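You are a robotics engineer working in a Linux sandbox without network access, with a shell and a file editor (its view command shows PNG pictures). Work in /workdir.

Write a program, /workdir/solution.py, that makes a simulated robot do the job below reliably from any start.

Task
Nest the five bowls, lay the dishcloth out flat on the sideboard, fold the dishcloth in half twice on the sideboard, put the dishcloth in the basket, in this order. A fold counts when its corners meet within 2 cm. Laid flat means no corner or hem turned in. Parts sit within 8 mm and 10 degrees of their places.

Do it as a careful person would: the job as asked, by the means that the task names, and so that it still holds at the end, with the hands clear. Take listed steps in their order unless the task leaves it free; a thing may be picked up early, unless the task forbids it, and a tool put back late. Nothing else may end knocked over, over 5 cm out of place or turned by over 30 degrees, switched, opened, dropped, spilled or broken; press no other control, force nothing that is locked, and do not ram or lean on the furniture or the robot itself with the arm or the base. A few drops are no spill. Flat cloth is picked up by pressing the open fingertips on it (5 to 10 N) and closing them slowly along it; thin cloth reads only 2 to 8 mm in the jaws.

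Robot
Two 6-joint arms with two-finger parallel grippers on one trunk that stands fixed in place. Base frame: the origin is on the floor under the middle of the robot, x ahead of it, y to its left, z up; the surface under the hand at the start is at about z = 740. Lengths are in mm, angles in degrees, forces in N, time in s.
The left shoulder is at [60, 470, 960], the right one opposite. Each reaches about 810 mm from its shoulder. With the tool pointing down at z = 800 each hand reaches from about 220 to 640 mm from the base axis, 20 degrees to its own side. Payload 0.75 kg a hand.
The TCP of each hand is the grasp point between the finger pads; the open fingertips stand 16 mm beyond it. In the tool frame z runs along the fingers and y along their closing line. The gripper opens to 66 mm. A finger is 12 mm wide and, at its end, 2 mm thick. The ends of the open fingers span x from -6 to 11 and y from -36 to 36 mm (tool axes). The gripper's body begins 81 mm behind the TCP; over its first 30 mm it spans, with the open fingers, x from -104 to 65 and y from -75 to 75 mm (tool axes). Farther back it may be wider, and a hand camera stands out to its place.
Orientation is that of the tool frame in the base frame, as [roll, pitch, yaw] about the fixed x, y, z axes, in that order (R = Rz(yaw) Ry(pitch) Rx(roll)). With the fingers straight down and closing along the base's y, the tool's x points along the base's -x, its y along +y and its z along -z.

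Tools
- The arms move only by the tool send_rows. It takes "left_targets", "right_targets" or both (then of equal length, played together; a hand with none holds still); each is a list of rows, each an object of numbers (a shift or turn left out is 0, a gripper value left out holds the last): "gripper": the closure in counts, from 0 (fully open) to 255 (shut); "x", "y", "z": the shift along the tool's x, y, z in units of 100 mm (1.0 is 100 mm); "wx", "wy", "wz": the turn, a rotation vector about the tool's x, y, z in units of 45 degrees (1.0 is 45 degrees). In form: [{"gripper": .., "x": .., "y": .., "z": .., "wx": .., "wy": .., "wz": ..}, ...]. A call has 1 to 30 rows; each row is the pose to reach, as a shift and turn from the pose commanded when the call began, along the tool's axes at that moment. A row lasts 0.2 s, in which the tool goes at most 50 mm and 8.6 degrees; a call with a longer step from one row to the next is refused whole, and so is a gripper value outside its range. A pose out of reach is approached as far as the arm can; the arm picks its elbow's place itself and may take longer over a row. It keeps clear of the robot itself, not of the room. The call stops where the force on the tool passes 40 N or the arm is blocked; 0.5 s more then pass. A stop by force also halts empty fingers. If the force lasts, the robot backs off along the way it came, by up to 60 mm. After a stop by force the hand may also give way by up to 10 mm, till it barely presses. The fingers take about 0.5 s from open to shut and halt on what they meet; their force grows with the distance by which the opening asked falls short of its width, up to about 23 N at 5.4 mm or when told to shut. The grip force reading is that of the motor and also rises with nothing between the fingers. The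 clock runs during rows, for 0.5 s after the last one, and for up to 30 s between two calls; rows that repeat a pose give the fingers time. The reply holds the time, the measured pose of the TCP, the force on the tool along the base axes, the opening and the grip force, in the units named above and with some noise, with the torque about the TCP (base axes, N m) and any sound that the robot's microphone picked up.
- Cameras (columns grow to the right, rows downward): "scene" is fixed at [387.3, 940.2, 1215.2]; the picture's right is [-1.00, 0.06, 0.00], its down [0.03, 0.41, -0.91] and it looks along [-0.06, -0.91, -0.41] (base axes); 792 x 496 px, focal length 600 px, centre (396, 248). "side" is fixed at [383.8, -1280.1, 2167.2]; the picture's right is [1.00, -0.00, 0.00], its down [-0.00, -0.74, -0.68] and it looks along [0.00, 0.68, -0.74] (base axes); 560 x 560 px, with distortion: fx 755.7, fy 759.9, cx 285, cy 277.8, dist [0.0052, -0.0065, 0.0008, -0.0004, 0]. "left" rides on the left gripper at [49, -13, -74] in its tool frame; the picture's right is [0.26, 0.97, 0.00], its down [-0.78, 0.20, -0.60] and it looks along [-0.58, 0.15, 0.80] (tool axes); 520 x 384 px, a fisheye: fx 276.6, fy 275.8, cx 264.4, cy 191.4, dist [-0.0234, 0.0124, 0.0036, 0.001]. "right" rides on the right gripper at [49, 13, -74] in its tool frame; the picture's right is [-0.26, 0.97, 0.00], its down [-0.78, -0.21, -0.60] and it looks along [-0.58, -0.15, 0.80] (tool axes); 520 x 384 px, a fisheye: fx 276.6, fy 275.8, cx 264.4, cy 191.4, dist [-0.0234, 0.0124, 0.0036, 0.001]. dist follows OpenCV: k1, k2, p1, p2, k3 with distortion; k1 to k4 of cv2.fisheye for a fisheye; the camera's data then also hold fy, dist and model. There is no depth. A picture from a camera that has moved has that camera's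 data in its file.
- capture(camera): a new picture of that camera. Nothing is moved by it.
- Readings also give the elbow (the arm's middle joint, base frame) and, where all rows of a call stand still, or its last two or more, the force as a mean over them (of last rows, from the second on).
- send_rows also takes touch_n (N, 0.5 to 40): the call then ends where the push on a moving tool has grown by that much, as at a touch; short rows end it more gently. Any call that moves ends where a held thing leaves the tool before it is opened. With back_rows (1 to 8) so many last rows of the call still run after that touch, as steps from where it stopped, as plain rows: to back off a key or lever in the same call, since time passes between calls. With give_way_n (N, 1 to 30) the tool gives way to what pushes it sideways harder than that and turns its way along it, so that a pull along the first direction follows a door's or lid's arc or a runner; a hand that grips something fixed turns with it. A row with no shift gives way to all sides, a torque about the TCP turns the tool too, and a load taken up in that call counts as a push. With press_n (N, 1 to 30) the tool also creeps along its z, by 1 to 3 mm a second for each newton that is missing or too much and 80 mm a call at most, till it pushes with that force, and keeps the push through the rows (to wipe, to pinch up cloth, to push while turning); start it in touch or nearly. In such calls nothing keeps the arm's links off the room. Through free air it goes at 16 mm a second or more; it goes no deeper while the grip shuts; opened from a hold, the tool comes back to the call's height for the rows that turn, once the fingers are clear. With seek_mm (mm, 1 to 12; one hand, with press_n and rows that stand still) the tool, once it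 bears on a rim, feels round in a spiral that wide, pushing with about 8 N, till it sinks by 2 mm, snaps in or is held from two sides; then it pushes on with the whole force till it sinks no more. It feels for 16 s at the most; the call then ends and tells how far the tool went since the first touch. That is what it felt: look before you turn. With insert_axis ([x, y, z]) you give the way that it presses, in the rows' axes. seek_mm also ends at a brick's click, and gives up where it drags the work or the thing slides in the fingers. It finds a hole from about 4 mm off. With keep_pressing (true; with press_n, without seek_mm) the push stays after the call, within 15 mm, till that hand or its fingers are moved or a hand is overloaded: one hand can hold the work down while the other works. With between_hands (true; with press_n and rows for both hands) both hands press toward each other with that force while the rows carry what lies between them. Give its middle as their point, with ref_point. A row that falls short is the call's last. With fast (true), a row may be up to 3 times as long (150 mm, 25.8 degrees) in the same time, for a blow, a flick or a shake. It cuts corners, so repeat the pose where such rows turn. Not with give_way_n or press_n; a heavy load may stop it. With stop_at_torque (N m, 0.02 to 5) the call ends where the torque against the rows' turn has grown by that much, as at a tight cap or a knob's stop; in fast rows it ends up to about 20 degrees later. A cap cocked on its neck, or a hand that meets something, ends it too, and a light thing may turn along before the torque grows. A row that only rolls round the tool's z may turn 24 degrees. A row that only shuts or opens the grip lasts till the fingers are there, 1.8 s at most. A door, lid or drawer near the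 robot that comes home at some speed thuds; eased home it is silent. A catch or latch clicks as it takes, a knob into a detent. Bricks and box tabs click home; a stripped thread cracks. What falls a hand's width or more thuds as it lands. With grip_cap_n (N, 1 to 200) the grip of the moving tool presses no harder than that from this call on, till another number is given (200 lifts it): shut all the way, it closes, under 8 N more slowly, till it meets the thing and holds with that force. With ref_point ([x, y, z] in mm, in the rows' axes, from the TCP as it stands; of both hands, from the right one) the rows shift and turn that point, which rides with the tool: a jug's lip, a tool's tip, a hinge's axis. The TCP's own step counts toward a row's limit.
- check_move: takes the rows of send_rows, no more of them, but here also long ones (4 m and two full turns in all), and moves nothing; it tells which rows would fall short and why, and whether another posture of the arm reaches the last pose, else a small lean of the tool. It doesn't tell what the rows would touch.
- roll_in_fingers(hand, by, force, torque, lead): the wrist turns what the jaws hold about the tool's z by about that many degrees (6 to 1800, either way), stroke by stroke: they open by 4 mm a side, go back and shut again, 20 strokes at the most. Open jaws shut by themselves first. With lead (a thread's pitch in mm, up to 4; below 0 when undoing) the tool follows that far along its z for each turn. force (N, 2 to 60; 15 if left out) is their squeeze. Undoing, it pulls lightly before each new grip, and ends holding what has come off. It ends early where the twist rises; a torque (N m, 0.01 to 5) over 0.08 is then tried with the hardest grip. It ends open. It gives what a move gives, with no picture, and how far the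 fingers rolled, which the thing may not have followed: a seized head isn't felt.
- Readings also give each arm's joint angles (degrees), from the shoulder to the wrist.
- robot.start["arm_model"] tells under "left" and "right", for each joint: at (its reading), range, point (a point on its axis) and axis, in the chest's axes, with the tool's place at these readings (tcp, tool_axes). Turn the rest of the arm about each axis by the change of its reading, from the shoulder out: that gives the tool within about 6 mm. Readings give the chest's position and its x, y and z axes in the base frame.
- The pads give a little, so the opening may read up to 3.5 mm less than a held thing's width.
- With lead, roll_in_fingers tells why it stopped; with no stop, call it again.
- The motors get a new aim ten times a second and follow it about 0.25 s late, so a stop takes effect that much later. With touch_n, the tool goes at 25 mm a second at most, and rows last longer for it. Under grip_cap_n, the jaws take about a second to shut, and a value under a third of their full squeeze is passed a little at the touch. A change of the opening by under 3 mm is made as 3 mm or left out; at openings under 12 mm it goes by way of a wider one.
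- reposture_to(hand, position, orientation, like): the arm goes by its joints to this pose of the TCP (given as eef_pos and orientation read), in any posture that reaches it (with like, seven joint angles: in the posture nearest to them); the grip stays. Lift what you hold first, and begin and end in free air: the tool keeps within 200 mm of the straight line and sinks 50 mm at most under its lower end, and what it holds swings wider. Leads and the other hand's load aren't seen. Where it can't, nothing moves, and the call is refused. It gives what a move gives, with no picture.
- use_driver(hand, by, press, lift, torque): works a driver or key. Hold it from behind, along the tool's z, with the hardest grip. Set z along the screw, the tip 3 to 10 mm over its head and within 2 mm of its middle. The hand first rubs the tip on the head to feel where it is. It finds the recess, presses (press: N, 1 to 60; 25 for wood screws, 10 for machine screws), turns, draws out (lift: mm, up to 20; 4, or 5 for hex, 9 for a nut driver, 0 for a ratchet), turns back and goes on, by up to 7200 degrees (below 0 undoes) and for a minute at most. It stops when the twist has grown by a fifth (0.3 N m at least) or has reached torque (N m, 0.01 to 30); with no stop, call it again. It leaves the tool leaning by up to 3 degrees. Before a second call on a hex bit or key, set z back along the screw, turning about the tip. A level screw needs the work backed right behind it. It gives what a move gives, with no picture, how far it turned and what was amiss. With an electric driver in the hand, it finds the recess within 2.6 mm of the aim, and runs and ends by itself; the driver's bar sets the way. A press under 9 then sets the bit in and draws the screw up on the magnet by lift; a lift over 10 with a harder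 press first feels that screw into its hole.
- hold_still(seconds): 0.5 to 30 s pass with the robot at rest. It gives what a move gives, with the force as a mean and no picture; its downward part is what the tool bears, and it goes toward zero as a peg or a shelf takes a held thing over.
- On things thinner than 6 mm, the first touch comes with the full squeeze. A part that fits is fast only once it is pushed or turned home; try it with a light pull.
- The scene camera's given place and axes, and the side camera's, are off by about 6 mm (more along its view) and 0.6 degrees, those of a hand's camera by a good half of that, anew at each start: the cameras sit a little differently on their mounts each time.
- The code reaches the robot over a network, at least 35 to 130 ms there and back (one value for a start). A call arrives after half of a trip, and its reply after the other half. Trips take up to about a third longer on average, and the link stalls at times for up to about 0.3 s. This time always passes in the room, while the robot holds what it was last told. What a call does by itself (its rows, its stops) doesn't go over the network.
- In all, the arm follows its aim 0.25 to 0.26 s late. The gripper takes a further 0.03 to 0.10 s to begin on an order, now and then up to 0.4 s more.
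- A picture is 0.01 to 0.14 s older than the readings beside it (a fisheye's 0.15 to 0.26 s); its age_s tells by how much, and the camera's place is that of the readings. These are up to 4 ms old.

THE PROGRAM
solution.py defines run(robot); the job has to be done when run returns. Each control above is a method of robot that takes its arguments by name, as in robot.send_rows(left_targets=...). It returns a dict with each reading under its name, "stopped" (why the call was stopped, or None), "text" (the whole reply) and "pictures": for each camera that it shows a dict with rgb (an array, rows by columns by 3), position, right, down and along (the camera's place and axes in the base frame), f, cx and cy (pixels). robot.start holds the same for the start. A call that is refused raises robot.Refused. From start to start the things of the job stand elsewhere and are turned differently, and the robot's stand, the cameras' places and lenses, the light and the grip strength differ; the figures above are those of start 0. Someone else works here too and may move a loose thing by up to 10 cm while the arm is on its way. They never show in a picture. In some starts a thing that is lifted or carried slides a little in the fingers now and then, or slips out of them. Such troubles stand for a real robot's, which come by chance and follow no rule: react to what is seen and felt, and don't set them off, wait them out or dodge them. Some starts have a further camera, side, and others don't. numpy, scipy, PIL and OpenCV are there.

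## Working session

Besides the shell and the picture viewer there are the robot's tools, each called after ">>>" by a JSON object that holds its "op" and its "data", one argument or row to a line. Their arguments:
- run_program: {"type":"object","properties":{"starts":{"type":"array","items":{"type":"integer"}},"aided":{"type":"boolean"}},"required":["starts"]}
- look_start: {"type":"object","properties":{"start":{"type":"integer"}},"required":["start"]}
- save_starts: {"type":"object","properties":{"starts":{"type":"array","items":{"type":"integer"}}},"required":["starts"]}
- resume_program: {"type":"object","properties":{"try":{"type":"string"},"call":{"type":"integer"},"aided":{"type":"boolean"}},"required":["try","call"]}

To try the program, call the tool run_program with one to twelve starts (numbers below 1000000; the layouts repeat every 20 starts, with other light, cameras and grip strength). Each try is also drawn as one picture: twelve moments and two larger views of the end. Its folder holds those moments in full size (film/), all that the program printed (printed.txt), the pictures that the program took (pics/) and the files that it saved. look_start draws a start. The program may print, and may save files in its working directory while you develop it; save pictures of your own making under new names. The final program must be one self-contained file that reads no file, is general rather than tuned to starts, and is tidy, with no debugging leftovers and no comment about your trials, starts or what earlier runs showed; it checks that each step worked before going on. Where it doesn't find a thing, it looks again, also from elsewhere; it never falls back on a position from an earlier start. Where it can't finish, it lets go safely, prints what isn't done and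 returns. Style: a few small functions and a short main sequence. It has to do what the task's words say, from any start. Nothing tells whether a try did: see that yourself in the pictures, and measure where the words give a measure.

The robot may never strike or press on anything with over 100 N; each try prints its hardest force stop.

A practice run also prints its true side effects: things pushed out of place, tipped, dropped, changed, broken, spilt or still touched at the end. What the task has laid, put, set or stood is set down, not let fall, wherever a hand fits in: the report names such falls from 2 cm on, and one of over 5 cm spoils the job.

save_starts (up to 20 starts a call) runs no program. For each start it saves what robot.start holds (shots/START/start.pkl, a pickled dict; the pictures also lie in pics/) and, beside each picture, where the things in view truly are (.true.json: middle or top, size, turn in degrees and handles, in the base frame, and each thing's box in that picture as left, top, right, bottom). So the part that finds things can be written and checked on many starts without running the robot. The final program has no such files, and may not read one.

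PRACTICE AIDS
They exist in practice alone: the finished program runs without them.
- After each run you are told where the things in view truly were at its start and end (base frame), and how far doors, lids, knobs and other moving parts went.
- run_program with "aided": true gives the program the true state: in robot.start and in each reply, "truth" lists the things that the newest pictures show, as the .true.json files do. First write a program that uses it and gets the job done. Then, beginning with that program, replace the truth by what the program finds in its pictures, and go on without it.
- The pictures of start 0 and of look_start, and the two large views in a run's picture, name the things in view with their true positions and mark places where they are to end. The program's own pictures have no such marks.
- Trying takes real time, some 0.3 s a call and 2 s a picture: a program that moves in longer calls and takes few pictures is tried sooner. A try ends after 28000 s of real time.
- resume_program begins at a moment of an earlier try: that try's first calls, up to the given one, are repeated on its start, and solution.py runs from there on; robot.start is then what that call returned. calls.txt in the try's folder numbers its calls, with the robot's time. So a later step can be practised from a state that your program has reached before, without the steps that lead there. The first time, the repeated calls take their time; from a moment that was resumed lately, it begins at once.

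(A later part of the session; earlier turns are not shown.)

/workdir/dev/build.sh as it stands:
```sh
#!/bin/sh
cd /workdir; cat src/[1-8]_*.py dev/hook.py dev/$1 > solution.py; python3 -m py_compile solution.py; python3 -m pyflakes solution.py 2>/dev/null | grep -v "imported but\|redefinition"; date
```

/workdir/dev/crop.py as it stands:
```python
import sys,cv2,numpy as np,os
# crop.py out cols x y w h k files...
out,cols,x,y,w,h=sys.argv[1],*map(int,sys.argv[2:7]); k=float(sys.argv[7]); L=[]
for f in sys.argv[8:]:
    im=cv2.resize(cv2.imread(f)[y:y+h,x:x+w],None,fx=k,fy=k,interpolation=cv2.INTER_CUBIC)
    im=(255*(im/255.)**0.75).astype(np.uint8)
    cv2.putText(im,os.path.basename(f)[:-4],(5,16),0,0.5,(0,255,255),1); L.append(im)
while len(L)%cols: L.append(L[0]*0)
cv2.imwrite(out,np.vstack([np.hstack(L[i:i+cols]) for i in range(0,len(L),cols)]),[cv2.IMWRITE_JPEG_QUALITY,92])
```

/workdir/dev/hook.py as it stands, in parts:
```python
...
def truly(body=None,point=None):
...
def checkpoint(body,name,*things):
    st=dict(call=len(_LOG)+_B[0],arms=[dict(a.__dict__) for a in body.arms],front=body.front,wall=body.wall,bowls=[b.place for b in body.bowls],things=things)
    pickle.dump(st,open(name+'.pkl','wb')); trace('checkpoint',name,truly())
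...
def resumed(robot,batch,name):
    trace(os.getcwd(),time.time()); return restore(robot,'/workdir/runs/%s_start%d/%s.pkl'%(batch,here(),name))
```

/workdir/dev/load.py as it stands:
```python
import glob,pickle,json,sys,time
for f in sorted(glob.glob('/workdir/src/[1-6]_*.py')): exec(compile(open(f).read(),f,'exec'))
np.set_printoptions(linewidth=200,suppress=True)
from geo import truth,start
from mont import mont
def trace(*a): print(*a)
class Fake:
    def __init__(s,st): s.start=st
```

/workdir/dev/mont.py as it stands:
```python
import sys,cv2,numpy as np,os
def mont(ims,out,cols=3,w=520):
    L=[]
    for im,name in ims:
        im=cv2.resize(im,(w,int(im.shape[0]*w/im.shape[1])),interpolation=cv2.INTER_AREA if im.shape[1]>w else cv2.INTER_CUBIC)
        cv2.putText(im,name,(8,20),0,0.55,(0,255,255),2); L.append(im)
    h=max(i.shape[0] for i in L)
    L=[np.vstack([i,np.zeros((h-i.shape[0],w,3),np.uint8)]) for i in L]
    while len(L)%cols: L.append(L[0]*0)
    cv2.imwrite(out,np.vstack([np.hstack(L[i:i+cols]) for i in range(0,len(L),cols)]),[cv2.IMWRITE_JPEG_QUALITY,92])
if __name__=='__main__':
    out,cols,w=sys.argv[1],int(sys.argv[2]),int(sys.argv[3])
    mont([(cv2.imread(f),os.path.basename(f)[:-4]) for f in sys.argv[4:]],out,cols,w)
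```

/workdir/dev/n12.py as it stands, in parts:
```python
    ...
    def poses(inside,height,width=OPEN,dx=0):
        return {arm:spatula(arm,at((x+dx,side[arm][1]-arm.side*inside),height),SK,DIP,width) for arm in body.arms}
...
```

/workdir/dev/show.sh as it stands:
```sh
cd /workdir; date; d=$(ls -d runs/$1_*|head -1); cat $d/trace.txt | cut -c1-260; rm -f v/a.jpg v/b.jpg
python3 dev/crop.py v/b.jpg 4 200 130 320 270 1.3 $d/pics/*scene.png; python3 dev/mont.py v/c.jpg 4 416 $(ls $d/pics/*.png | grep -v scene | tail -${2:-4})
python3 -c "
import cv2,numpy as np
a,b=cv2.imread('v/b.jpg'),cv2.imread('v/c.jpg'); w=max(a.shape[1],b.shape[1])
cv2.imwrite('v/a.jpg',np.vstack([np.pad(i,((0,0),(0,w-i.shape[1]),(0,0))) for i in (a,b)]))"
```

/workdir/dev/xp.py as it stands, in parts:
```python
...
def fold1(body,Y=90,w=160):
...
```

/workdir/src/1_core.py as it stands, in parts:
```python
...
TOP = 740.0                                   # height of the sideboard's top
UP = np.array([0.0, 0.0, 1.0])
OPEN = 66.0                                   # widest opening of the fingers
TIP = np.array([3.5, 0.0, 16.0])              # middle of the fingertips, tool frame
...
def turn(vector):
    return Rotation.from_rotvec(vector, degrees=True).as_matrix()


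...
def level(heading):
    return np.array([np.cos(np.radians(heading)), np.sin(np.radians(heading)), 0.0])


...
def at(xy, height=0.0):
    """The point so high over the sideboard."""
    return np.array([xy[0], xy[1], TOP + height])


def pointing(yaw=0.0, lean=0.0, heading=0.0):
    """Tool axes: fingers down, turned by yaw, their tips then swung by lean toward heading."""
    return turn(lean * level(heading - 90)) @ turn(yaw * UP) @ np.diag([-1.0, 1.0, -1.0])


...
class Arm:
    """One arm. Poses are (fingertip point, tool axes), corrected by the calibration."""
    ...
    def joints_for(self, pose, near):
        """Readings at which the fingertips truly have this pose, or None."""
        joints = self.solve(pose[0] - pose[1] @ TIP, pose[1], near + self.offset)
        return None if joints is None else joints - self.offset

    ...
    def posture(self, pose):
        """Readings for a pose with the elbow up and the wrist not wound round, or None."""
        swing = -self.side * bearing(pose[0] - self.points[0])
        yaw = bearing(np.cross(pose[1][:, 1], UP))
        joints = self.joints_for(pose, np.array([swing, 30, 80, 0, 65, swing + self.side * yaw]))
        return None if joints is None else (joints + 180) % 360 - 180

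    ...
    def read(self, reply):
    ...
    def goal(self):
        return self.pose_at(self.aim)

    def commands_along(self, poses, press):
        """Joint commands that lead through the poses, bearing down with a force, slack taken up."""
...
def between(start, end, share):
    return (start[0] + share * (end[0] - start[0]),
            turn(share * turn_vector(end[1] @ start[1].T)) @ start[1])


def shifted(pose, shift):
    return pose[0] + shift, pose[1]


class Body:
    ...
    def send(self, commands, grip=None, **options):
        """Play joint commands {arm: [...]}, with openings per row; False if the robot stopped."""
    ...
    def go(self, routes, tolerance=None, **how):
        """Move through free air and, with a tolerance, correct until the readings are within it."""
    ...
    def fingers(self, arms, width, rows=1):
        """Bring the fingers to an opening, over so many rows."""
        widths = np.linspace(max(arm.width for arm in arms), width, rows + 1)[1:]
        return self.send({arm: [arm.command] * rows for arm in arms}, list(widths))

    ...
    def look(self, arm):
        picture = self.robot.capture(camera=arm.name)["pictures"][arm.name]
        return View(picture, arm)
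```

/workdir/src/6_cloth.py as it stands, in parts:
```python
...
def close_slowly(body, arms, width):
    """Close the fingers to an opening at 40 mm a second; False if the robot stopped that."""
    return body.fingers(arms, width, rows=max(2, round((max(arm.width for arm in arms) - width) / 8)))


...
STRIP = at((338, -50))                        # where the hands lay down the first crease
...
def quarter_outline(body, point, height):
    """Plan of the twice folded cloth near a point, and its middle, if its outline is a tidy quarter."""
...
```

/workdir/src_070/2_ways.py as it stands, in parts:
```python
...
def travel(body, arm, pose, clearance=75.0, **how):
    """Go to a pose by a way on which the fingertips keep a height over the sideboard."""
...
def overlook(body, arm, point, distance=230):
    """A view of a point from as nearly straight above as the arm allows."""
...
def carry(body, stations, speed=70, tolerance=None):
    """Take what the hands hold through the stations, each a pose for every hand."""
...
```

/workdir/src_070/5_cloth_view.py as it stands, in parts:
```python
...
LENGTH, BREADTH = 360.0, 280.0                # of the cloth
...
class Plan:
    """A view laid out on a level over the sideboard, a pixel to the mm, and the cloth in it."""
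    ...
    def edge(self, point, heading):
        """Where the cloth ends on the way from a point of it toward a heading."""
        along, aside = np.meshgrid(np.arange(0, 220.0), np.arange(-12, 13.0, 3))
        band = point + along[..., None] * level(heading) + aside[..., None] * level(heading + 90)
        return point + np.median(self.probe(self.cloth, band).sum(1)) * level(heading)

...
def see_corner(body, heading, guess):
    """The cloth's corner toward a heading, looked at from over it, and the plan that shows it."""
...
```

View /workdir/v/a.jpg

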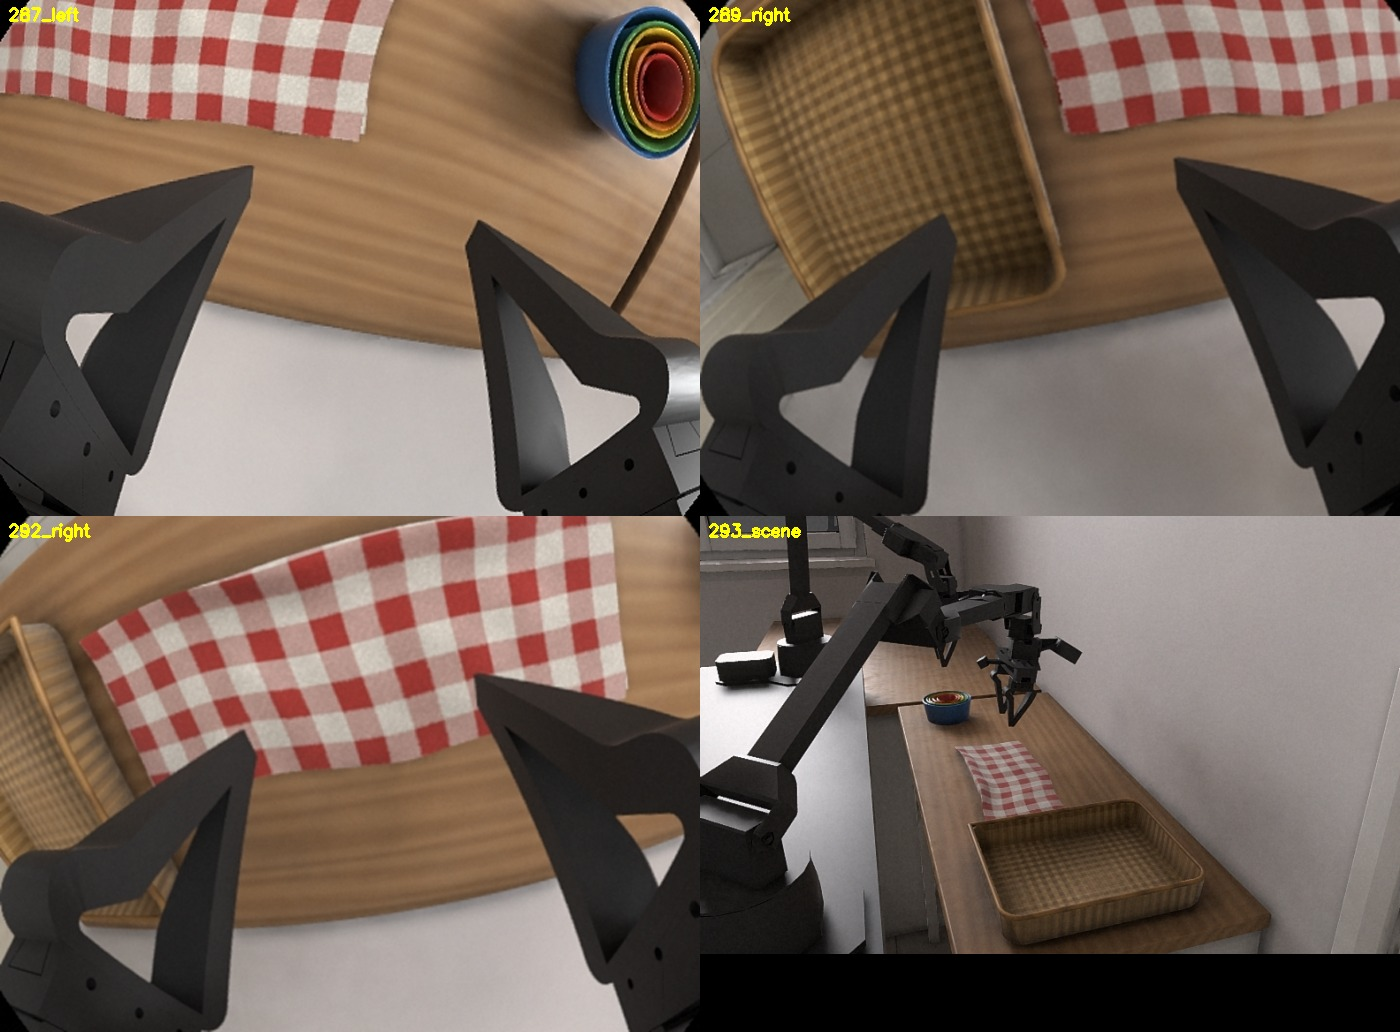

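```bash
cd /workdir; cat > dev/chk.py <<'E'
from load import *
import pickle
st=pickle.load(open('/workdir/runs/070_start115/fold1.pkl','rb')); arms={}
for dd in st['arms']:
    a=Arm.__new__(Arm); a.__dict__.update(dd); arms[a.name]=a
R,L=arms['right'],arms['left']
def box(lo,hi,n=5): return np.stack(np.meshgrid(*[np.linspace(l,h,n) for l,h in zip(lo,hi)]),-1).reshape(-1,3)
def hull(w=0):
    P=[box((-37,-75,-105),(37,75,-65),7),box((-106,-24,-140),(0,24,-92)),box((37,-28,-100),(70,28,-60)),box((-35,-35,-230),(35,35,-105))]
    for s in np.linspace(0,61,8):
        h=6+s*0.42; t=2+s*0.33
        for sd in (-1,1): P.append(box((3.5-h,sd*w/2,16-s),(3.5+h,sd*(w/2+t),16-s),3))
    return np.vstack(P)
def pts(p,w=0): return p[0]+(hull(w)-TIP)@p[1].T
def gap(p,q,w=0,v=0):
    from scipy.spatial import cKDTree
    return round(cKDTree(pts(p,w)).query(pts(q,v))[0].min()), round(np.linalg.norm(p[0]-190*p[1][:,2]-q[0]+190*q[1][:,2]))
def follow(a,poses,w=0):
    j=a.posture(poses[0]); last=poses[0]
    for p in poses:
        worst=0
        for s in np.linspace(0,1,11)[1:]:
            k=a.joints_for(between(last,p,s),j)
            if k is None: print('unreachable',between(last,p,s)[0].round()); return
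            worst=max(worst,abs(k-j).max()); j=k
        last=p; P=pts(p,w); B=P[np.linalg.norm(P-p[0],axis=1)>45]; m=(P[:,2]>845)&(P[:,2]<890)
        print(a.name[0],(p[0]-[0,0,TOP]).round(),j.round(),'step',round(worst),'low',round(B[:,2].min()-TOP),'x',round(P[:,0].min()),round(P[:,0].max()),'slab',round(P[m,0].min()) if m.any() else None)
E
cat > dev/n14.py <<'E'
def vary(robot): V.update(shots=('down','shut','up','hung'))
def flange_pose(point,lean=25,roll=30):
    """Right hand on the crease: fingers closing across it, tips swung toward the hems by roll, and along it by lean."""
    return point,turn([lean,0,0])@turn([0,-roll,0])@pointing(90)
def edge_pose(point,dip=30,roll=0,yaw=0):
    """Left hand on the end edge; roll 0: closing along x, 90: closing from above and below."""
    return point,turn(yaw*UP)@pointing(-90,90-dip,-90)@turn([0,0,roll])
def stroke(body,routes,widths):
    commands={}
    for arm in routes: commands[arm],arm.aim,arm.lead=arm.commands_along(routes[arm],0)
    return body.send(commands,list(widths))
def take_crease(body):
    left,right=body.arms
    corner,plan=see_corner(body,45,STRIP+[130,LENGTH/2,0])
    end=plan.edge(corner-[100,30,0],90); crease=Plan(plan.view,body,14).edge(end-[0,18,0],180)
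    trace('crease',corner.round(1),end.round(1),crease.round(1),truly(body))
    spot=at(crease+[12,0,0],6)
    def pose(width,up=0):
        p,axes=flange_pose(spot); low=axes[:,1]*np.sign(-axes[2,1])
        return p+np.array([0,0,up-low[2]*width/2]),axes
    travel(body,left,(at((400,330),170),pointing()),rest=0)
    travel(body,right,pose(44,40),clearance=70,width=44,rest=0)
    body.go({right:[pose(44,12)]},speed=60,tolerance=1.2)
    body.go({right:[pose(44,0)]},speed=30,tolerance=1.5)
    trace('down',(right.pose[0]-right.goal[0]).round(1),truly(body)); body.look(right)
    widths=np.linspace(44,0,7)[1:]; stroke(body,{right:[pose(w) for w in widths]},widths); body.fingers([right],0,rows=2)
    trace('shut',right.width,(right.pose[0]-spot).round(1),truly(body)); body.look(right)
    return spot
def hang_route(spot):
    return [flange_pose(at(spot+[dx,dy,0],h),lean,roll) for dx,dy,h,lean,roll in ((5,-2,30,30,28),(25,-12,90,42,15),(45,-35,150,52,5),(50,-58,190,60,0))]
def job(body):
    left,right=body.arms
    spot=take_crease(body)
    way=hang_route(spot)
    carry(body,[{right:p} for p in way[:2]],speed=60); trace('up',truly(body))
    carry(body,[{right:p} for p in way[2:]],speed=60,tolerance=1.5); body.robot.hold_still(seconds=1)
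    trace('hung',right.pose[0].round(1),truly(body)); body.look(right)
    checkpoint(body,'hung',spot)
    top=right.goal[0]
    for d,dip,yaw in (((90,130,-60),25,-30),((0,110,-75),30,0)):
        travel(body,left,edge_pose(top+d,dip,0,yaw),clearance=150,width=OPEN,rest=2); body.look(left)
    trace('hung',truly(body))
def main(robot):
    body,_=resumed(robot,'070','fold1')
    try: job(body)
    except Unfinished as why: trace('UNFINISHED',why)
E
cat > dev/t10.py <<'E'
from chk import *
V={}; exec(open('n14.py').read())
spot=at((347,117),6); way=hang_route(spot); top=way[-1][0]
zl=[(70,250,80,10),(75,345,100,15),(40,300,95,20),(-30,230,90,25),(-65,180,85,25),(-40,140,70,30),(50,70,45,30),(100,15,28,30)]
Rw=[flange_pose(spot)]+way+[flange_pose(at((340,y),h),lean,roll) for y,h,lean,roll in zl]
follow(R,Rw)
Lw=[edge_pose(top+(0,110,-75)),edge_pose(top+(0,5,-110))]+[edge_pose(at((450,y),h),dip,r) for (y,h,_,_),dip,r in zip(zl,(40,48,45,42,38,38,38,40),[-90]*8)]
follow(L,Lw); print(Lw[-1][1].round(2))
for p,q in zip(Rw[4:],Lw[1:]): print(gap(p,q))
E
cd dev; python3 t10.py
```

```text
r [347. 117.   6.] [ 70.  58.  63. -39.  32.  13.] step 0 low 21 x 194 371 slab 209
r [352. 115.  30.] [ 68.  53.  69. -38.  26.  13.] step 1 low 43 x 206 380 slab 229
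r [372. 105.  90.] [ 59.  43.  77.  22.  17. -46.] step 8 low 95 x 268 423 slab 268
r [392.  82. 150.] [ 50.  38.  80.  62.  29. -86.] step 6 low 143 x 307 460 slab 357
r [397.  59. 190.] [  45.   34.   84.   76.   39. -101.] step 2 low 170 x 322 472 slab None
r [340.  70. 250.] [  53.   23.  104.  134.   36. -150.] step 6 low 197 x 245 400 slab None
r [340.  75. 345.] [  56.   20.  104.  156.   47. -161.] step 3 low 259 x 236 391 slab None
r [340.  40. 300.] [  56.   18.  114.  163.   48. -169.] step 1 low 223 x 223 383 slab None
r [340. -30. 230.] [  52.   18.  130.  166.   58. -176.] step 2 low 164 x 204 374 slab None
r [340. -65. 180.] [  48.   22.  135.  162.   63. -179.] step 1 low 119 x 204 374 slab 266
r [340. -40. 140.] [  56.   23.  130.  178.   45. -193.] step 2 low 95 x 187 364 slab 215
r [340.  50.  70.] [  66.   36.  101.  235.   15. -254.] step 14 low 60 x 187 364 slab 215
r [340. 100.  15.] [  70.   52.   74.  312.   26. -337.] step 11 low 28 x 187 364 slab 202
l [397. 169. 115.] [  18.   25.  119.   88.   54. -136.] step 0 low 95 x 322 472 slab 322
l [397.  64.  80.] [  32.   35.  108.   99.   46. -135.] step 2 low 60 x 322 472 slab 322
l [450.  70. 250.] [30. 23. 84. 55. 55.  8.] step 15 low 245 x 384 560 slab None
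l [450.  75. 345.] [32. 22. 62. 39. 73. 30.] step 3 low 355 x 384 560 slab None
l [450.  40. 300.] [34. 25. 67. 43. 63. 26.] step 1 low 304 x 384 560 slab None
l [450. -30. 230.] [40. 36. 64. 47. 53. 23.] step 1 low 228 x 384 560 slab None
l [450. -65. 180.] [42. 43. 63. 55. 46. 16.] step 1 low 171 x 384 560 slab None
l [450. -40. 140.] [40. 43. 72. 63. 43.  4.] step 1 low 131 x 384 560 slab 416
l [450.  50.  70.] [ 32.  42.  90.  78.  43. -23.] step 3 low 61 x 384 560 slab 384
l [450. 100.  15.] [ 27.  46.  96.  82.  43. -35.] step 1 low 10 x 384 560 slab 384
[[-1.    0.    0.  ]
 [-0.    0.64 -0.77]
 [-0.   -0.77 -0.64]]
(53, 352)
(83, 370)
(84, 387)
(84, 388)
(84, 388)
(84, 387)
(83, 372)
(78, 336)
(60, 304)
```

```bash
cd /workdir; python3 - <<'E'
s=open('dev/n14.py').read()
s=s.replace("def flange_pose(point,lean=25,roll=30)","def flange_pose(point,lean=25,roll=25)")
s=s.replace("((5,-2,30,30,28),(25,-12,90,42,15),(45,-35,150,52,5),(50,-58,190,60,0))","((5,-2,30,28,15),(25,-12,90,38,0),(45,-35,150,50,-3),(50,-58,190,60,0))")
s=s.replace("@turn([0,0,roll])","@turn([0,0,180+roll])")
open('dev/n14.py','w').write(s)
s=open('dev/t10.py').read()
s=s.replace("zl=[(70,250,80,10),(75,345,100,15),(40,300,95,20),(-30,230,90,25),(-65,180,85,25),(-40,140,70,30),(50,70,45,30),(100,15,28,30)]","zl=[(70,250,80,0),(75,345,95,0),(40,300,90,0),(-30,230,85,0),(-65,180,80,0),(-40,140,60,-5),(50,70,35,-5),(100,15,25,10)]").replace('[-90]*8','[90]*8')
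open('dev/t10.py','w').write(s)
E
cd dev; python3 t10.py
```

```text
r [347. 117.   6.] [ 68.  57.  63. -28.  32.   2.] step 0 low 25 x 211 381 slab 238
r [352. 115.  30.] [ 64.  54.  63.  -3.  32. -23.] step 3 low 52 x 248 403 slab 248
r [372. 105.  90.] [ 54.  49.  63.  34.  40. -59.] step 4 low 109 x 297 447 slab 297
r [392.  82. 150.] [ 48.  41.  71.  56.  42. -81.] step 2 low 147 x 321 473 slab 368
r [397.  59. 190.] [  45.   34.   84.   76.   39. -101.] step 2 low 170 x 322 472 slab None
r [340.  70. 250.] [  49.   26.   99.  115.   44. -135.] step 4 low 198 x 265 415 slab None
r [340.  75. 345.] [  49.   23.   96.  126.   51. -138.] step 1 low 269 x 265 415 slab None
r [340.  40. 300.] [  46.   21.  105.  123.   54. -140.] step 1 low 234 x 265 415 slab None
r [340. -30. 230.] [  38.   21.  118.  119.   61. -149.] step 2 low 170 x 265 415 slab None
r [340. -65. 180.] [  34.   24.  123.  116.   63. -153.] step 1 low 128 x 265 415 slab 312
r [340. -40. 140.] [  39.   25.  111.   91.   46. -128.] step 3 low 119 x 272 425 slab 319
r [340.  50.  70.] [ 53.  42.  80.  42.  39. -70.] step 7 low 90 x 272 425 slab 272
r [340. 100.  15.] [ 63.  54.  64.   4.  35. -31.] step 4 low 41 x 245 400 slab 245
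l [397. 169. 115.] [ 18.  26. 119.  88.  55.  43.] step 0 low 74 x 322 472 slab 322
l [397.  64.  80.] [ 32.  36. 108.  99.  46.  44.] step 2 low 39 x 322 472 slab 322
l [450.  70. 250.] [30. 23. 84. 55. 55.  8.] step 5 low 245 x 384 560 slab None
l [450.  75. 345.] [32. 22. 62. 39. 73. 30.] step 3 low 355 x 384 560 slab None
l [450.  40. 300.] [34. 25. 67. 43. 63. 26.] step 1 low 304 x 384 560 slab None
l [450. -30. 230.] [40. 36. 64. 47. 53. 23.] step 1 low 228 x 384 560 slab None
l [450. -65. 180.] [42. 43. 63. 55. 46. 16.] step 1 low 171 x 384 560 slab None
l [450. -40. 140.] [40. 43. 72. 63. 43.  4.] step 1 low 131 x 384 560 slab 416
l [450.  50.  70.] [ 32.  42.  90.  78.  43. -23.] step 3 low 61 x 384 560 slab 384
l [450. 100.  15.] [ 27.  46.  96.  82.  43. -35.] step 1 low 10 x 384 560 slab 384
[[-1.   -0.    0.  ]
 [-0.    0.64 -0.77]
 [ 0.   -0.77 -0.64]]
(40, 352)
(83, 362)
(83, 370)
(83, 368)
(83, 365)
(83, 364)
(72, 328)
(37, 277)
(25, 270)
```

```bash
cd /workdir; sh dev/build.sh n14.py
```

```text
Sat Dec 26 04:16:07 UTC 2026
```

>>> {"op": "resume_program", "data": {
  "try": "070_start115",
  "call": 249,
  "aided": true
}}

```text
start 115: the program ran to its end; ended at 381 s after 16 calls; force stops 0; side effects: none; picture: runs/084_start115/film.png
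truly, at the start (base frame, mm): blue prep bowl middle [358.0, 226.0, 765.0], turned -93.0 degrees; green prep bowl middle [552.0, 358.0, 763.0], turned -93.0 degrees; yellow prep bowl middle [417.0, 358.0, 761.0], turned -78.0 degrees; orange prep bowl middle [481.0, 238.0, 759.0], turned -82.0 degrees; red prep bowl middle [537.0, 131.0, 757.0], turned -105.0 degrees; dishcloth middle [417.0, -28.0, 753.0], its own corners [[337.0, 77.0, 741.0], [332.0, -116.0, 741.0], [520.0, -131.0, 751.0], [513.0, 60.0, 741.0]], 40% lying open; sideboard top [448.0, -30.0, 740.0], turned 90.0 degrees; cloth basket top [440.0, -355.0, 744.0], turned -90.0 degrees; basket middle [440.0, -355.0, 762.0], turned -90.0 degrees
truly, at the end (base frame, mm): blue prep bowl middle [359.0, 317.0, 765.0], turned -94.0 degrees; green prep bowl middle [360.0, 319.0, 767.0], turned -97.0 degrees; yellow prep bowl middle [358.0, 318.0, 769.0], turned -82.0 degrees; orange prep bowl middle [359.0, 321.0, 771.0], turned -55.0 degrees; red prep bowl middle [360.0, 319.0, 773.0], turned -170.0 degrees; dishcloth middle [418.0, -49.0, 743.0], its own corners [[486.0, 128.0, 741.0], [475.0, -225.0, 741.0], [477.0, -222.0, 742.0], [491.0, 125.0, 742.0]], 52% lying open; sideboard top [448.0, -30.0, 740.0], turned 90.0 degrees; cloth basket top [440.0, -355.0, 744.0], turned -90.0 degrees
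```

```bash
cd /workdir; sh dev/show.sh 084 4
```

```text
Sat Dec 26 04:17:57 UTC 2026
0 #0 /workdir/runs/084_start115 1798258595.132867
366 #251 corner 45 [468. 130.] [478. 134.] True err3 [-2, 2]
366 #251 crease [478.2 134.3 743. ] [378.2 131.  743. ] [373. 113. 743.] | GAPS [6, -3, 1] [2, 3, 1] NL [474, 135, 741] NR [475, -225, 741] top 757 open 0.51
377 #258 down [-0.1  0.2  1.1] | GAPS [5, -3, 1] [2, 3, 1] NL [474, 135, 741] NR [475, -225, 741] top 757 open 0.51
380 #262 shut 0.0 [-0.4  1.6  1.4] | GAPS [6, -3, 1] [2, 3, 1] NL [485, 128, 741] NR [475, -225, 741] top 757 open 0.52
381 #265 UNFINISHED the fingers lost their hold
```

View /workdir/v/a.jpg

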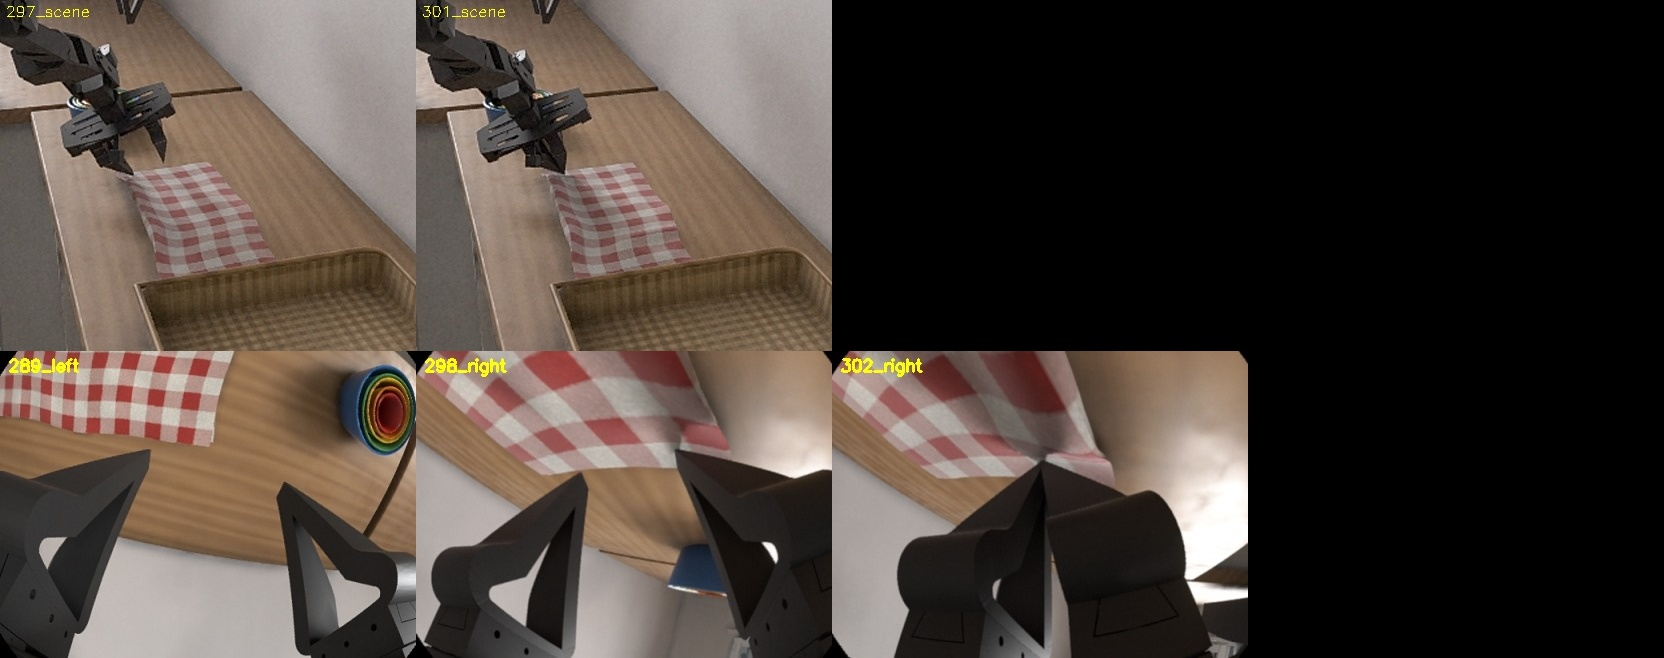

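```bash
cd /workdir; python3 - <<'E'
s=open('dev/n14.py').read()
s=s.replace("    end=plan.edge(corner-[100,30,0],90)","    plan=Plan(overlook(body,left,corner-[125,10,0],200),body)\n    end=plan.edge(corner-[100,30,0],90)")
open('dev/n14.py','w').write(s)
E
sh dev/build.sh n14.py
```

```text
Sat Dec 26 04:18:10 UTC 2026
```

>>> {"op": "resume_program", "data": {
  "try": "070_start115",
  "call": 249,
  "aided": true
}}

```text
start 115: the program ran to its end; ended at 402 s after 34 calls; force stops 0; side effects: dish cloth is still touched; picture: runs/085_start115/film.png
truly, at the start (base frame, mm): blue prep bowl middle [358.0, 226.0, 765.0], turned -93.0 degrees; green prep bowl middle [552.0, 358.0, 763.0], turned -93.0 degrees; yellow prep bowl middle [417.0, 358.0, 761.0], turned -78.0 degrees; orange prep bowl middle [481.0, 238.0, 759.0], turned -82.0 degrees; red prep bowl middle [537.0, 131.0, 757.0], turned -105.0 degrees; dishcloth middle [417.0, -28.0, 753.0], its own corners [[337.0, 77.0, 741.0], [332.0, -116.0, 741.0], [520.0, -131.0, 751.0], [513.0, 60.0, 741.0]], 40% lying open; sideboard top [448.0, -30.0, 740.0], turned 90.0 degrees; cloth basket top [440.0, -355.0, 744.0], turned -90.0 degrees; basket middle [440.0, -355.0, 762.0], turned -90.0 degrees
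truly, at the end (base frame, mm): blue prep bowl middle [359.0, 317.0, 765.0], turned -94.0 degrees; green prep bowl middle [360.0, 319.0, 767.0], turned -97.0 degrees; yellow prep bowl middle [358.0, 318.0, 769.0], turned -82.0 degrees; orange prep bowl middle [359.0, 321.0, 771.0], turned -55.0 degrees; red prep bowl middle [360.0, 319.0, 773.0], turned -170.0 degrees; dishcloth middle [412.0, -35.0, 797.0], its own corners [[382.0, 134.0, 839.0], [481.0, -180.0, 741.0], [482.0, -176.0, 742.0], [394.0, 134.0, 834.0]], 32% lying open; sideboard top [448.0, -30.0, 740.0], turned 90.0 degrees; cloth basket top [440.0, -355.0, 744.0], turned -90.0 degrees; basket middle [440.0, -355.0, 762.0], turned -90.0 degrees
```

```bash
cd /workdir; sh dev/show.sh 085 8
```

```text
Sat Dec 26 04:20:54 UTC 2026
0 #0 /workdir/runs/085_start115 1798258710.316276
366 #251 corner 45 [468. 130.] [478. 134.] True err3 [-2, 2]
368 #253 crease [478.2 134.3 743. ] [378.2 131.  743. ] [340. 113. 743.] | GAPS [6, -3, 1] [2, 3, 1] NL [474, 135, 741] NR [475, -225, 741] top 757 open 0.51
380 #261 down [ 0.3 -0.5 -1.2] | GAPS [6, -3, 1] [2, 3, 1] NL [474, 135, 741] NR [475, -225, 741] top 757 open 0.51
383 #265 shut 2.2 [-0.3  1.2  3.3] | GAPS [-4, 0, 2] [1, 3, 1] NL [473, 135, 741] NR [476, -224, 741] top 757 open 0.50
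387 #269 up | GAPS [-1, -2, 3] [2, 3, 1] NL [463, 140, 741] NR [476, -221, 741] top 833 open 0.46
395 #276 hung [401.   55.4 930.5] | GAPS [11, 0, -5] [1, 3, 1] NL [384, 133, 834] NR [481, -183, 741] top 945 open 0.32
395 #278 checkpoint hung | GAPS [12, 0, -5] [1, 3, 1] NL [383, 133, 834] NR [481, -183, 741] top 945 open 0.32
402 #282 hung | GAPS [12, 0, -5] [1, 3, 1] NL [382, 134, 839] NR [481, -180, 741] top 948 open 0.32
```

View /workdir/v/a.jpg

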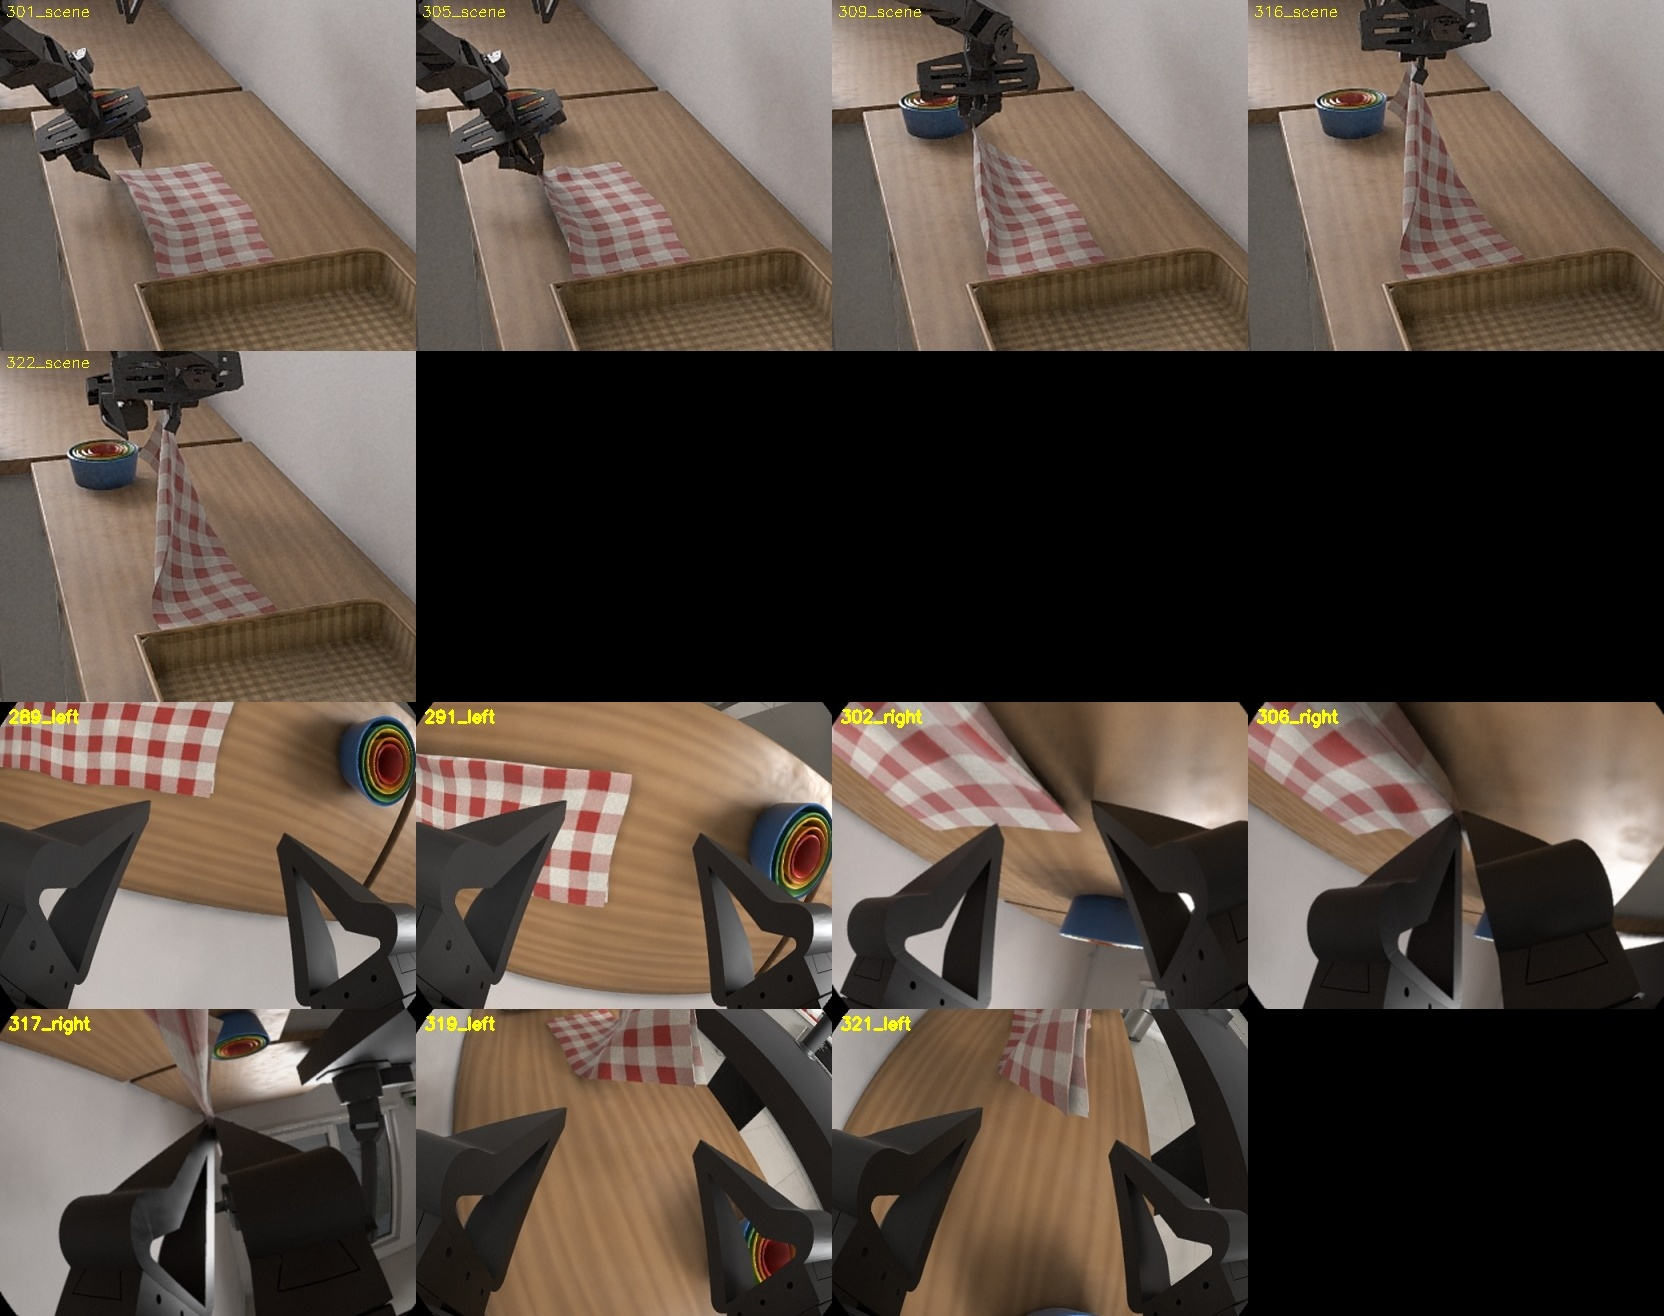

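```bash
cd /workdir
python3 - <<'E'
s=open('dev/n14.py').read()
s=s[:s.index('def job')].replace("shots=('down','shut','up','hung')","shots=('in','spread','hang','z','low','QUARTER')")
s+='''
def true_corners(): return np.array(_TAP[0].cloth['own_corners'])
def take_corner(body):
    left,right=body.arms
    body.look(right); corner=true_corners()[[0,3]].mean(0); top=right.pose[0]
    u=np.array([0,0.78,0.63]); v=np.array([0,0.63,-0.78])
    grip=corner-20*u-16*v; grip[0]+=3
    pose=edge_pose(grip,39)
    travel(body,left,shifted(pose,70*u),clearance=150,width=56,rest=0)
    body.go({left:[shifted(pose,30*u)]},speed=60,tolerance=1.5); body.look(left)
    body.go({left:[pose]},speed=40,tolerance=1.5); body.look(left)
    for _ in range(3):
        if close_slowly(body,[left],0): break
    trace('in',left.width,(left.pose[0]-grip).round(1),(true_corners()[[0,3]]-left.pose[0]).round(1).tolist(),truly(body)); body.look(left)
    top=right.goal[0]; arm=grip-top; D=np.linalg.norm(arm-(arm@u)*u)
    carry(body,[{right:flange_pose(top+[-0.5*a,0,0.3*a],60,a/9),left:edge_pose(top+[-0.5*a,0,0.3*a]+(arm@u)*u+D*(v*np.cos(np.radians(a))+np.sin(np.radians(a))*level(0)),39,a)} for a in (20,40,60,75,90)],speed=60)
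    trace('spread',round(D),round(arm@u),(true_corners()[[0,3]]-left.pose[0]).round(1).tolist(),truly(body)); body.look(left)
    return D,arm@u
def zlay(body,D,du):
    left,right=body.arms
    def station(y,h,lean,dip,x=345,slope=90,roll=5):
        top=at((x,y),h); s=np.radians(slope)
        return {right:flange_pose(top,lean,roll),left:edge_pose(top+[D,du*np.cos(s),du*np.sin(s)],dip,90)}
    Y=95
    carry(body,[station(75,290,80,45,slope=60),station(Y,352,95,48)],speed=70,tolerance=2); body.robot.hold_still(seconds=1.5)
    trace('hang',right.pose[0].round(),left.pose[0].round(),truly(body))
    checkpoint(body,'hang',D,du)
    carry(body,[station(Y-8,340,95,48),station(Y-35,320,92,46),station(Y-90,268,90,44)],speed=60); trace('z',truly(body))
    carry(body,[station(Y-140,218,85,42),station(Y-172,180,80,38)],speed=60); trace('z',truly(body))
    base=true_corners()[[1,2]].mean(0); x=base[0]-16-D; y=base[1]-20
    carry(body,[station(y-150+158*np.sin(np.radians(a)),10+160*np.cos(np.radians(a)),lean,38,x,90-a,roll) for a,lean,roll in ((15,68,0),(35,52,-3),(55,38,0))],speed=60); trace('z',truly(body))
    carry(body,[station(y-3,45,28,38,x,15,8),station(y,25,25,38,x,0,10)],speed=50,tolerance=1.5); trace('z',truly(body)); body.look(left); body.look(right)
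    carry(body,[station(y,9,25,38,x,0,10)],speed=40,tolerance=1.5); trace('low',truly(body)); body.look(left); body.look(right)
    body.fingers(body.arms,14)
    body.go({left:[shifted(left.goal,np.array([0,d,h])) for d,h in ((22,3),(40,20),(50,70))],right:[shifted(right.goal,-d*right.goal[1][:,2]) for d in (15,35,80)]},speed=40)
    checkpoint(body,'fold2')
    travel(body,left,(at((400,330),170),pointing()),rest=0)
    quarter_outline(body,at((410,10)),5)
def job(body):
    zlay(body,*take_corner(body))
def main(robot):
    body,_=resumed(robot,'085','hung')
    try: job(body)
    except Unfinished as why: trace('UNFINISHED',why)
'''
open('dev/n15.py','w').write(s)
E
sh dev/build.sh n15.py
```

```text
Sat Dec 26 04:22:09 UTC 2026
```

>>> {"op": "resume_program", "data": {
  "try": "085_start115",
  "call": 278,
  "aided": true
}}

```text
start 115: the program ran to its end; ended at 468 s after 61 calls; force stops 0; side effects: none; picture: runs/086_start115/film.png
truly, at the start (base frame, mm): blue prep bowl middle [358.0, 226.0, 765.0], turned -93.0 degrees; green prep bowl middle [552.0, 358.0, 763.0], turned -93.0 degrees; yellow prep bowl middle [417.0, 358.0, 761.0], turned -78.0 degrees; orange prep bowl middle [481.0, 238.0, 759.0], turned -82.0 degrees; red prep bowl middle [537.0, 131.0, 757.0], turned -105.0 degrees; dishcloth middle [417.0, -28.0, 753.0], its own corners [[337.0, 77.0, 741.0], [332.0, -116.0, 741.0], [520.0, -131.0, 751.0], [513.0, 60.0, 741.0]], 40% lying open; sideboard top [448.0, -30.0, 740.0], turned 90.0 degrees; cloth basket top [440.0, -355.0, 744.0], turned -90.0 degrees; basket middle [440.0, -355.0, 762.0], turned -90.0 degrees
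truly, at the end (base frame, mm): blue prep bowl middle [359.0, 317.0, 765.0], turned -94.0 degrees; green prep bowl middle [360.0, 319.0, 767.0], turned -97.0 degrees; yellow prep bowl middle [358.0, 318.0, 769.0], turned -82.0 degrees; orange prep bowl middle [359.0, 321.0, 771.0], turned -55.0 degrees; red prep bowl middle [360.0, 319.0, 773.0], turned -170.0 degrees; dishcloth middle [381.0, 18.0, 746.0], its own corners [[433.0, 95.0, 745.0], [429.0, 120.0, 741.0], [434.0, 85.0, 741.0], [437.0, 89.0, 756.0]], 27% lying open; sideboard top [448.0, -30.0, 740.0], turned 90.0 degrees; cloth basket top [440.0, -355.0, 744.0], turned -90.0 degrees; basket middle [440.0, -355.0, 762.0], turned -90.0 degrees
```

```bash
cd /workdir; sh dev/show.sh 086 12
```

```text
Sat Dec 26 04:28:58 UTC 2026
0 #0 /workdir/runs/086_start115 1798259027.1412568
408 #287 in 2.5 [-0.2  0.2 -1.7] [[1.2, 31.5, 11.3], [4.2, 25.5, 3.3]] | GAPS [3, -6, -8] [1, 2, 1] NL [393, 139, 842] NR [482, -168, 741] top 950 open 0.30
415 #294 spread 109 -21 [[16.9, 25.7, 17.7], [14.9, 15.7, 14.7]] | GAPS [-2, -10, -3] [2, 2, 1] NL [480, 65, 953] NR [474, -149, 741] top 973 open 0.32
425 #304 hang [ 345.   95. 1092.] [ 454.   95. 1073.] | GAPS [2, -6, -4] [-3, -24, -4] NL [467, 113, 1096] NR [448, 97, 749] top 1106 open 0.08
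425 #305 checkpoint hang | GAPS [2, -6, -4] [-4, -24, -4] NL [467, 113, 1096] NR [449, 97, 749] top 1106 open 0.08
430 #308 z | GAPS [2, -7, -4] [-3, -34, 0] NL [466, 25, 1007] NR [448, 87, 741] top 1021 open 0.16
434 #311 z | GAPS [1, -7, -3] [-1, -35, 0] NL [466, -55, 916] NR [446, 87, 741] top 936 open 0.28
439 #315 z | GAPS [3, -7, -2] [-4, -35, 0] NL [441, 33, 847] NR [448, 79, 741] top 852 open 0.27
446 #322 z | SPREAD 50.5 at [444, 56, 760] [[-3, -2, 20], [4, 24, -20], [0, -12, -20], [0, -10, 18]] top 781 open 0.27
451 #330 low | SPREAD 42.8 at [443, 56, 754] [[-2, -5, 12], [3, 25, -12], [-1, -10, -12], [1, -11, 12]] top 773 open 0.27
462 #335 checkpoint fold2 | SPREAD 35.4 at [433, 97, 746] [[0, -2, -1], [-4, 23, -5], [1, -12, -5], [4, -8, 10]] top 775 open 0.27
468 #338 QUARTER [380.  16.] [150. 201.] 11 25258 | SPREAD 35.4 at [433, 97, 746] [[0, -2, -1], [-4, 23, -5], [1, -12, -5], [4, -8, 10]] top 775 open 0.27
```

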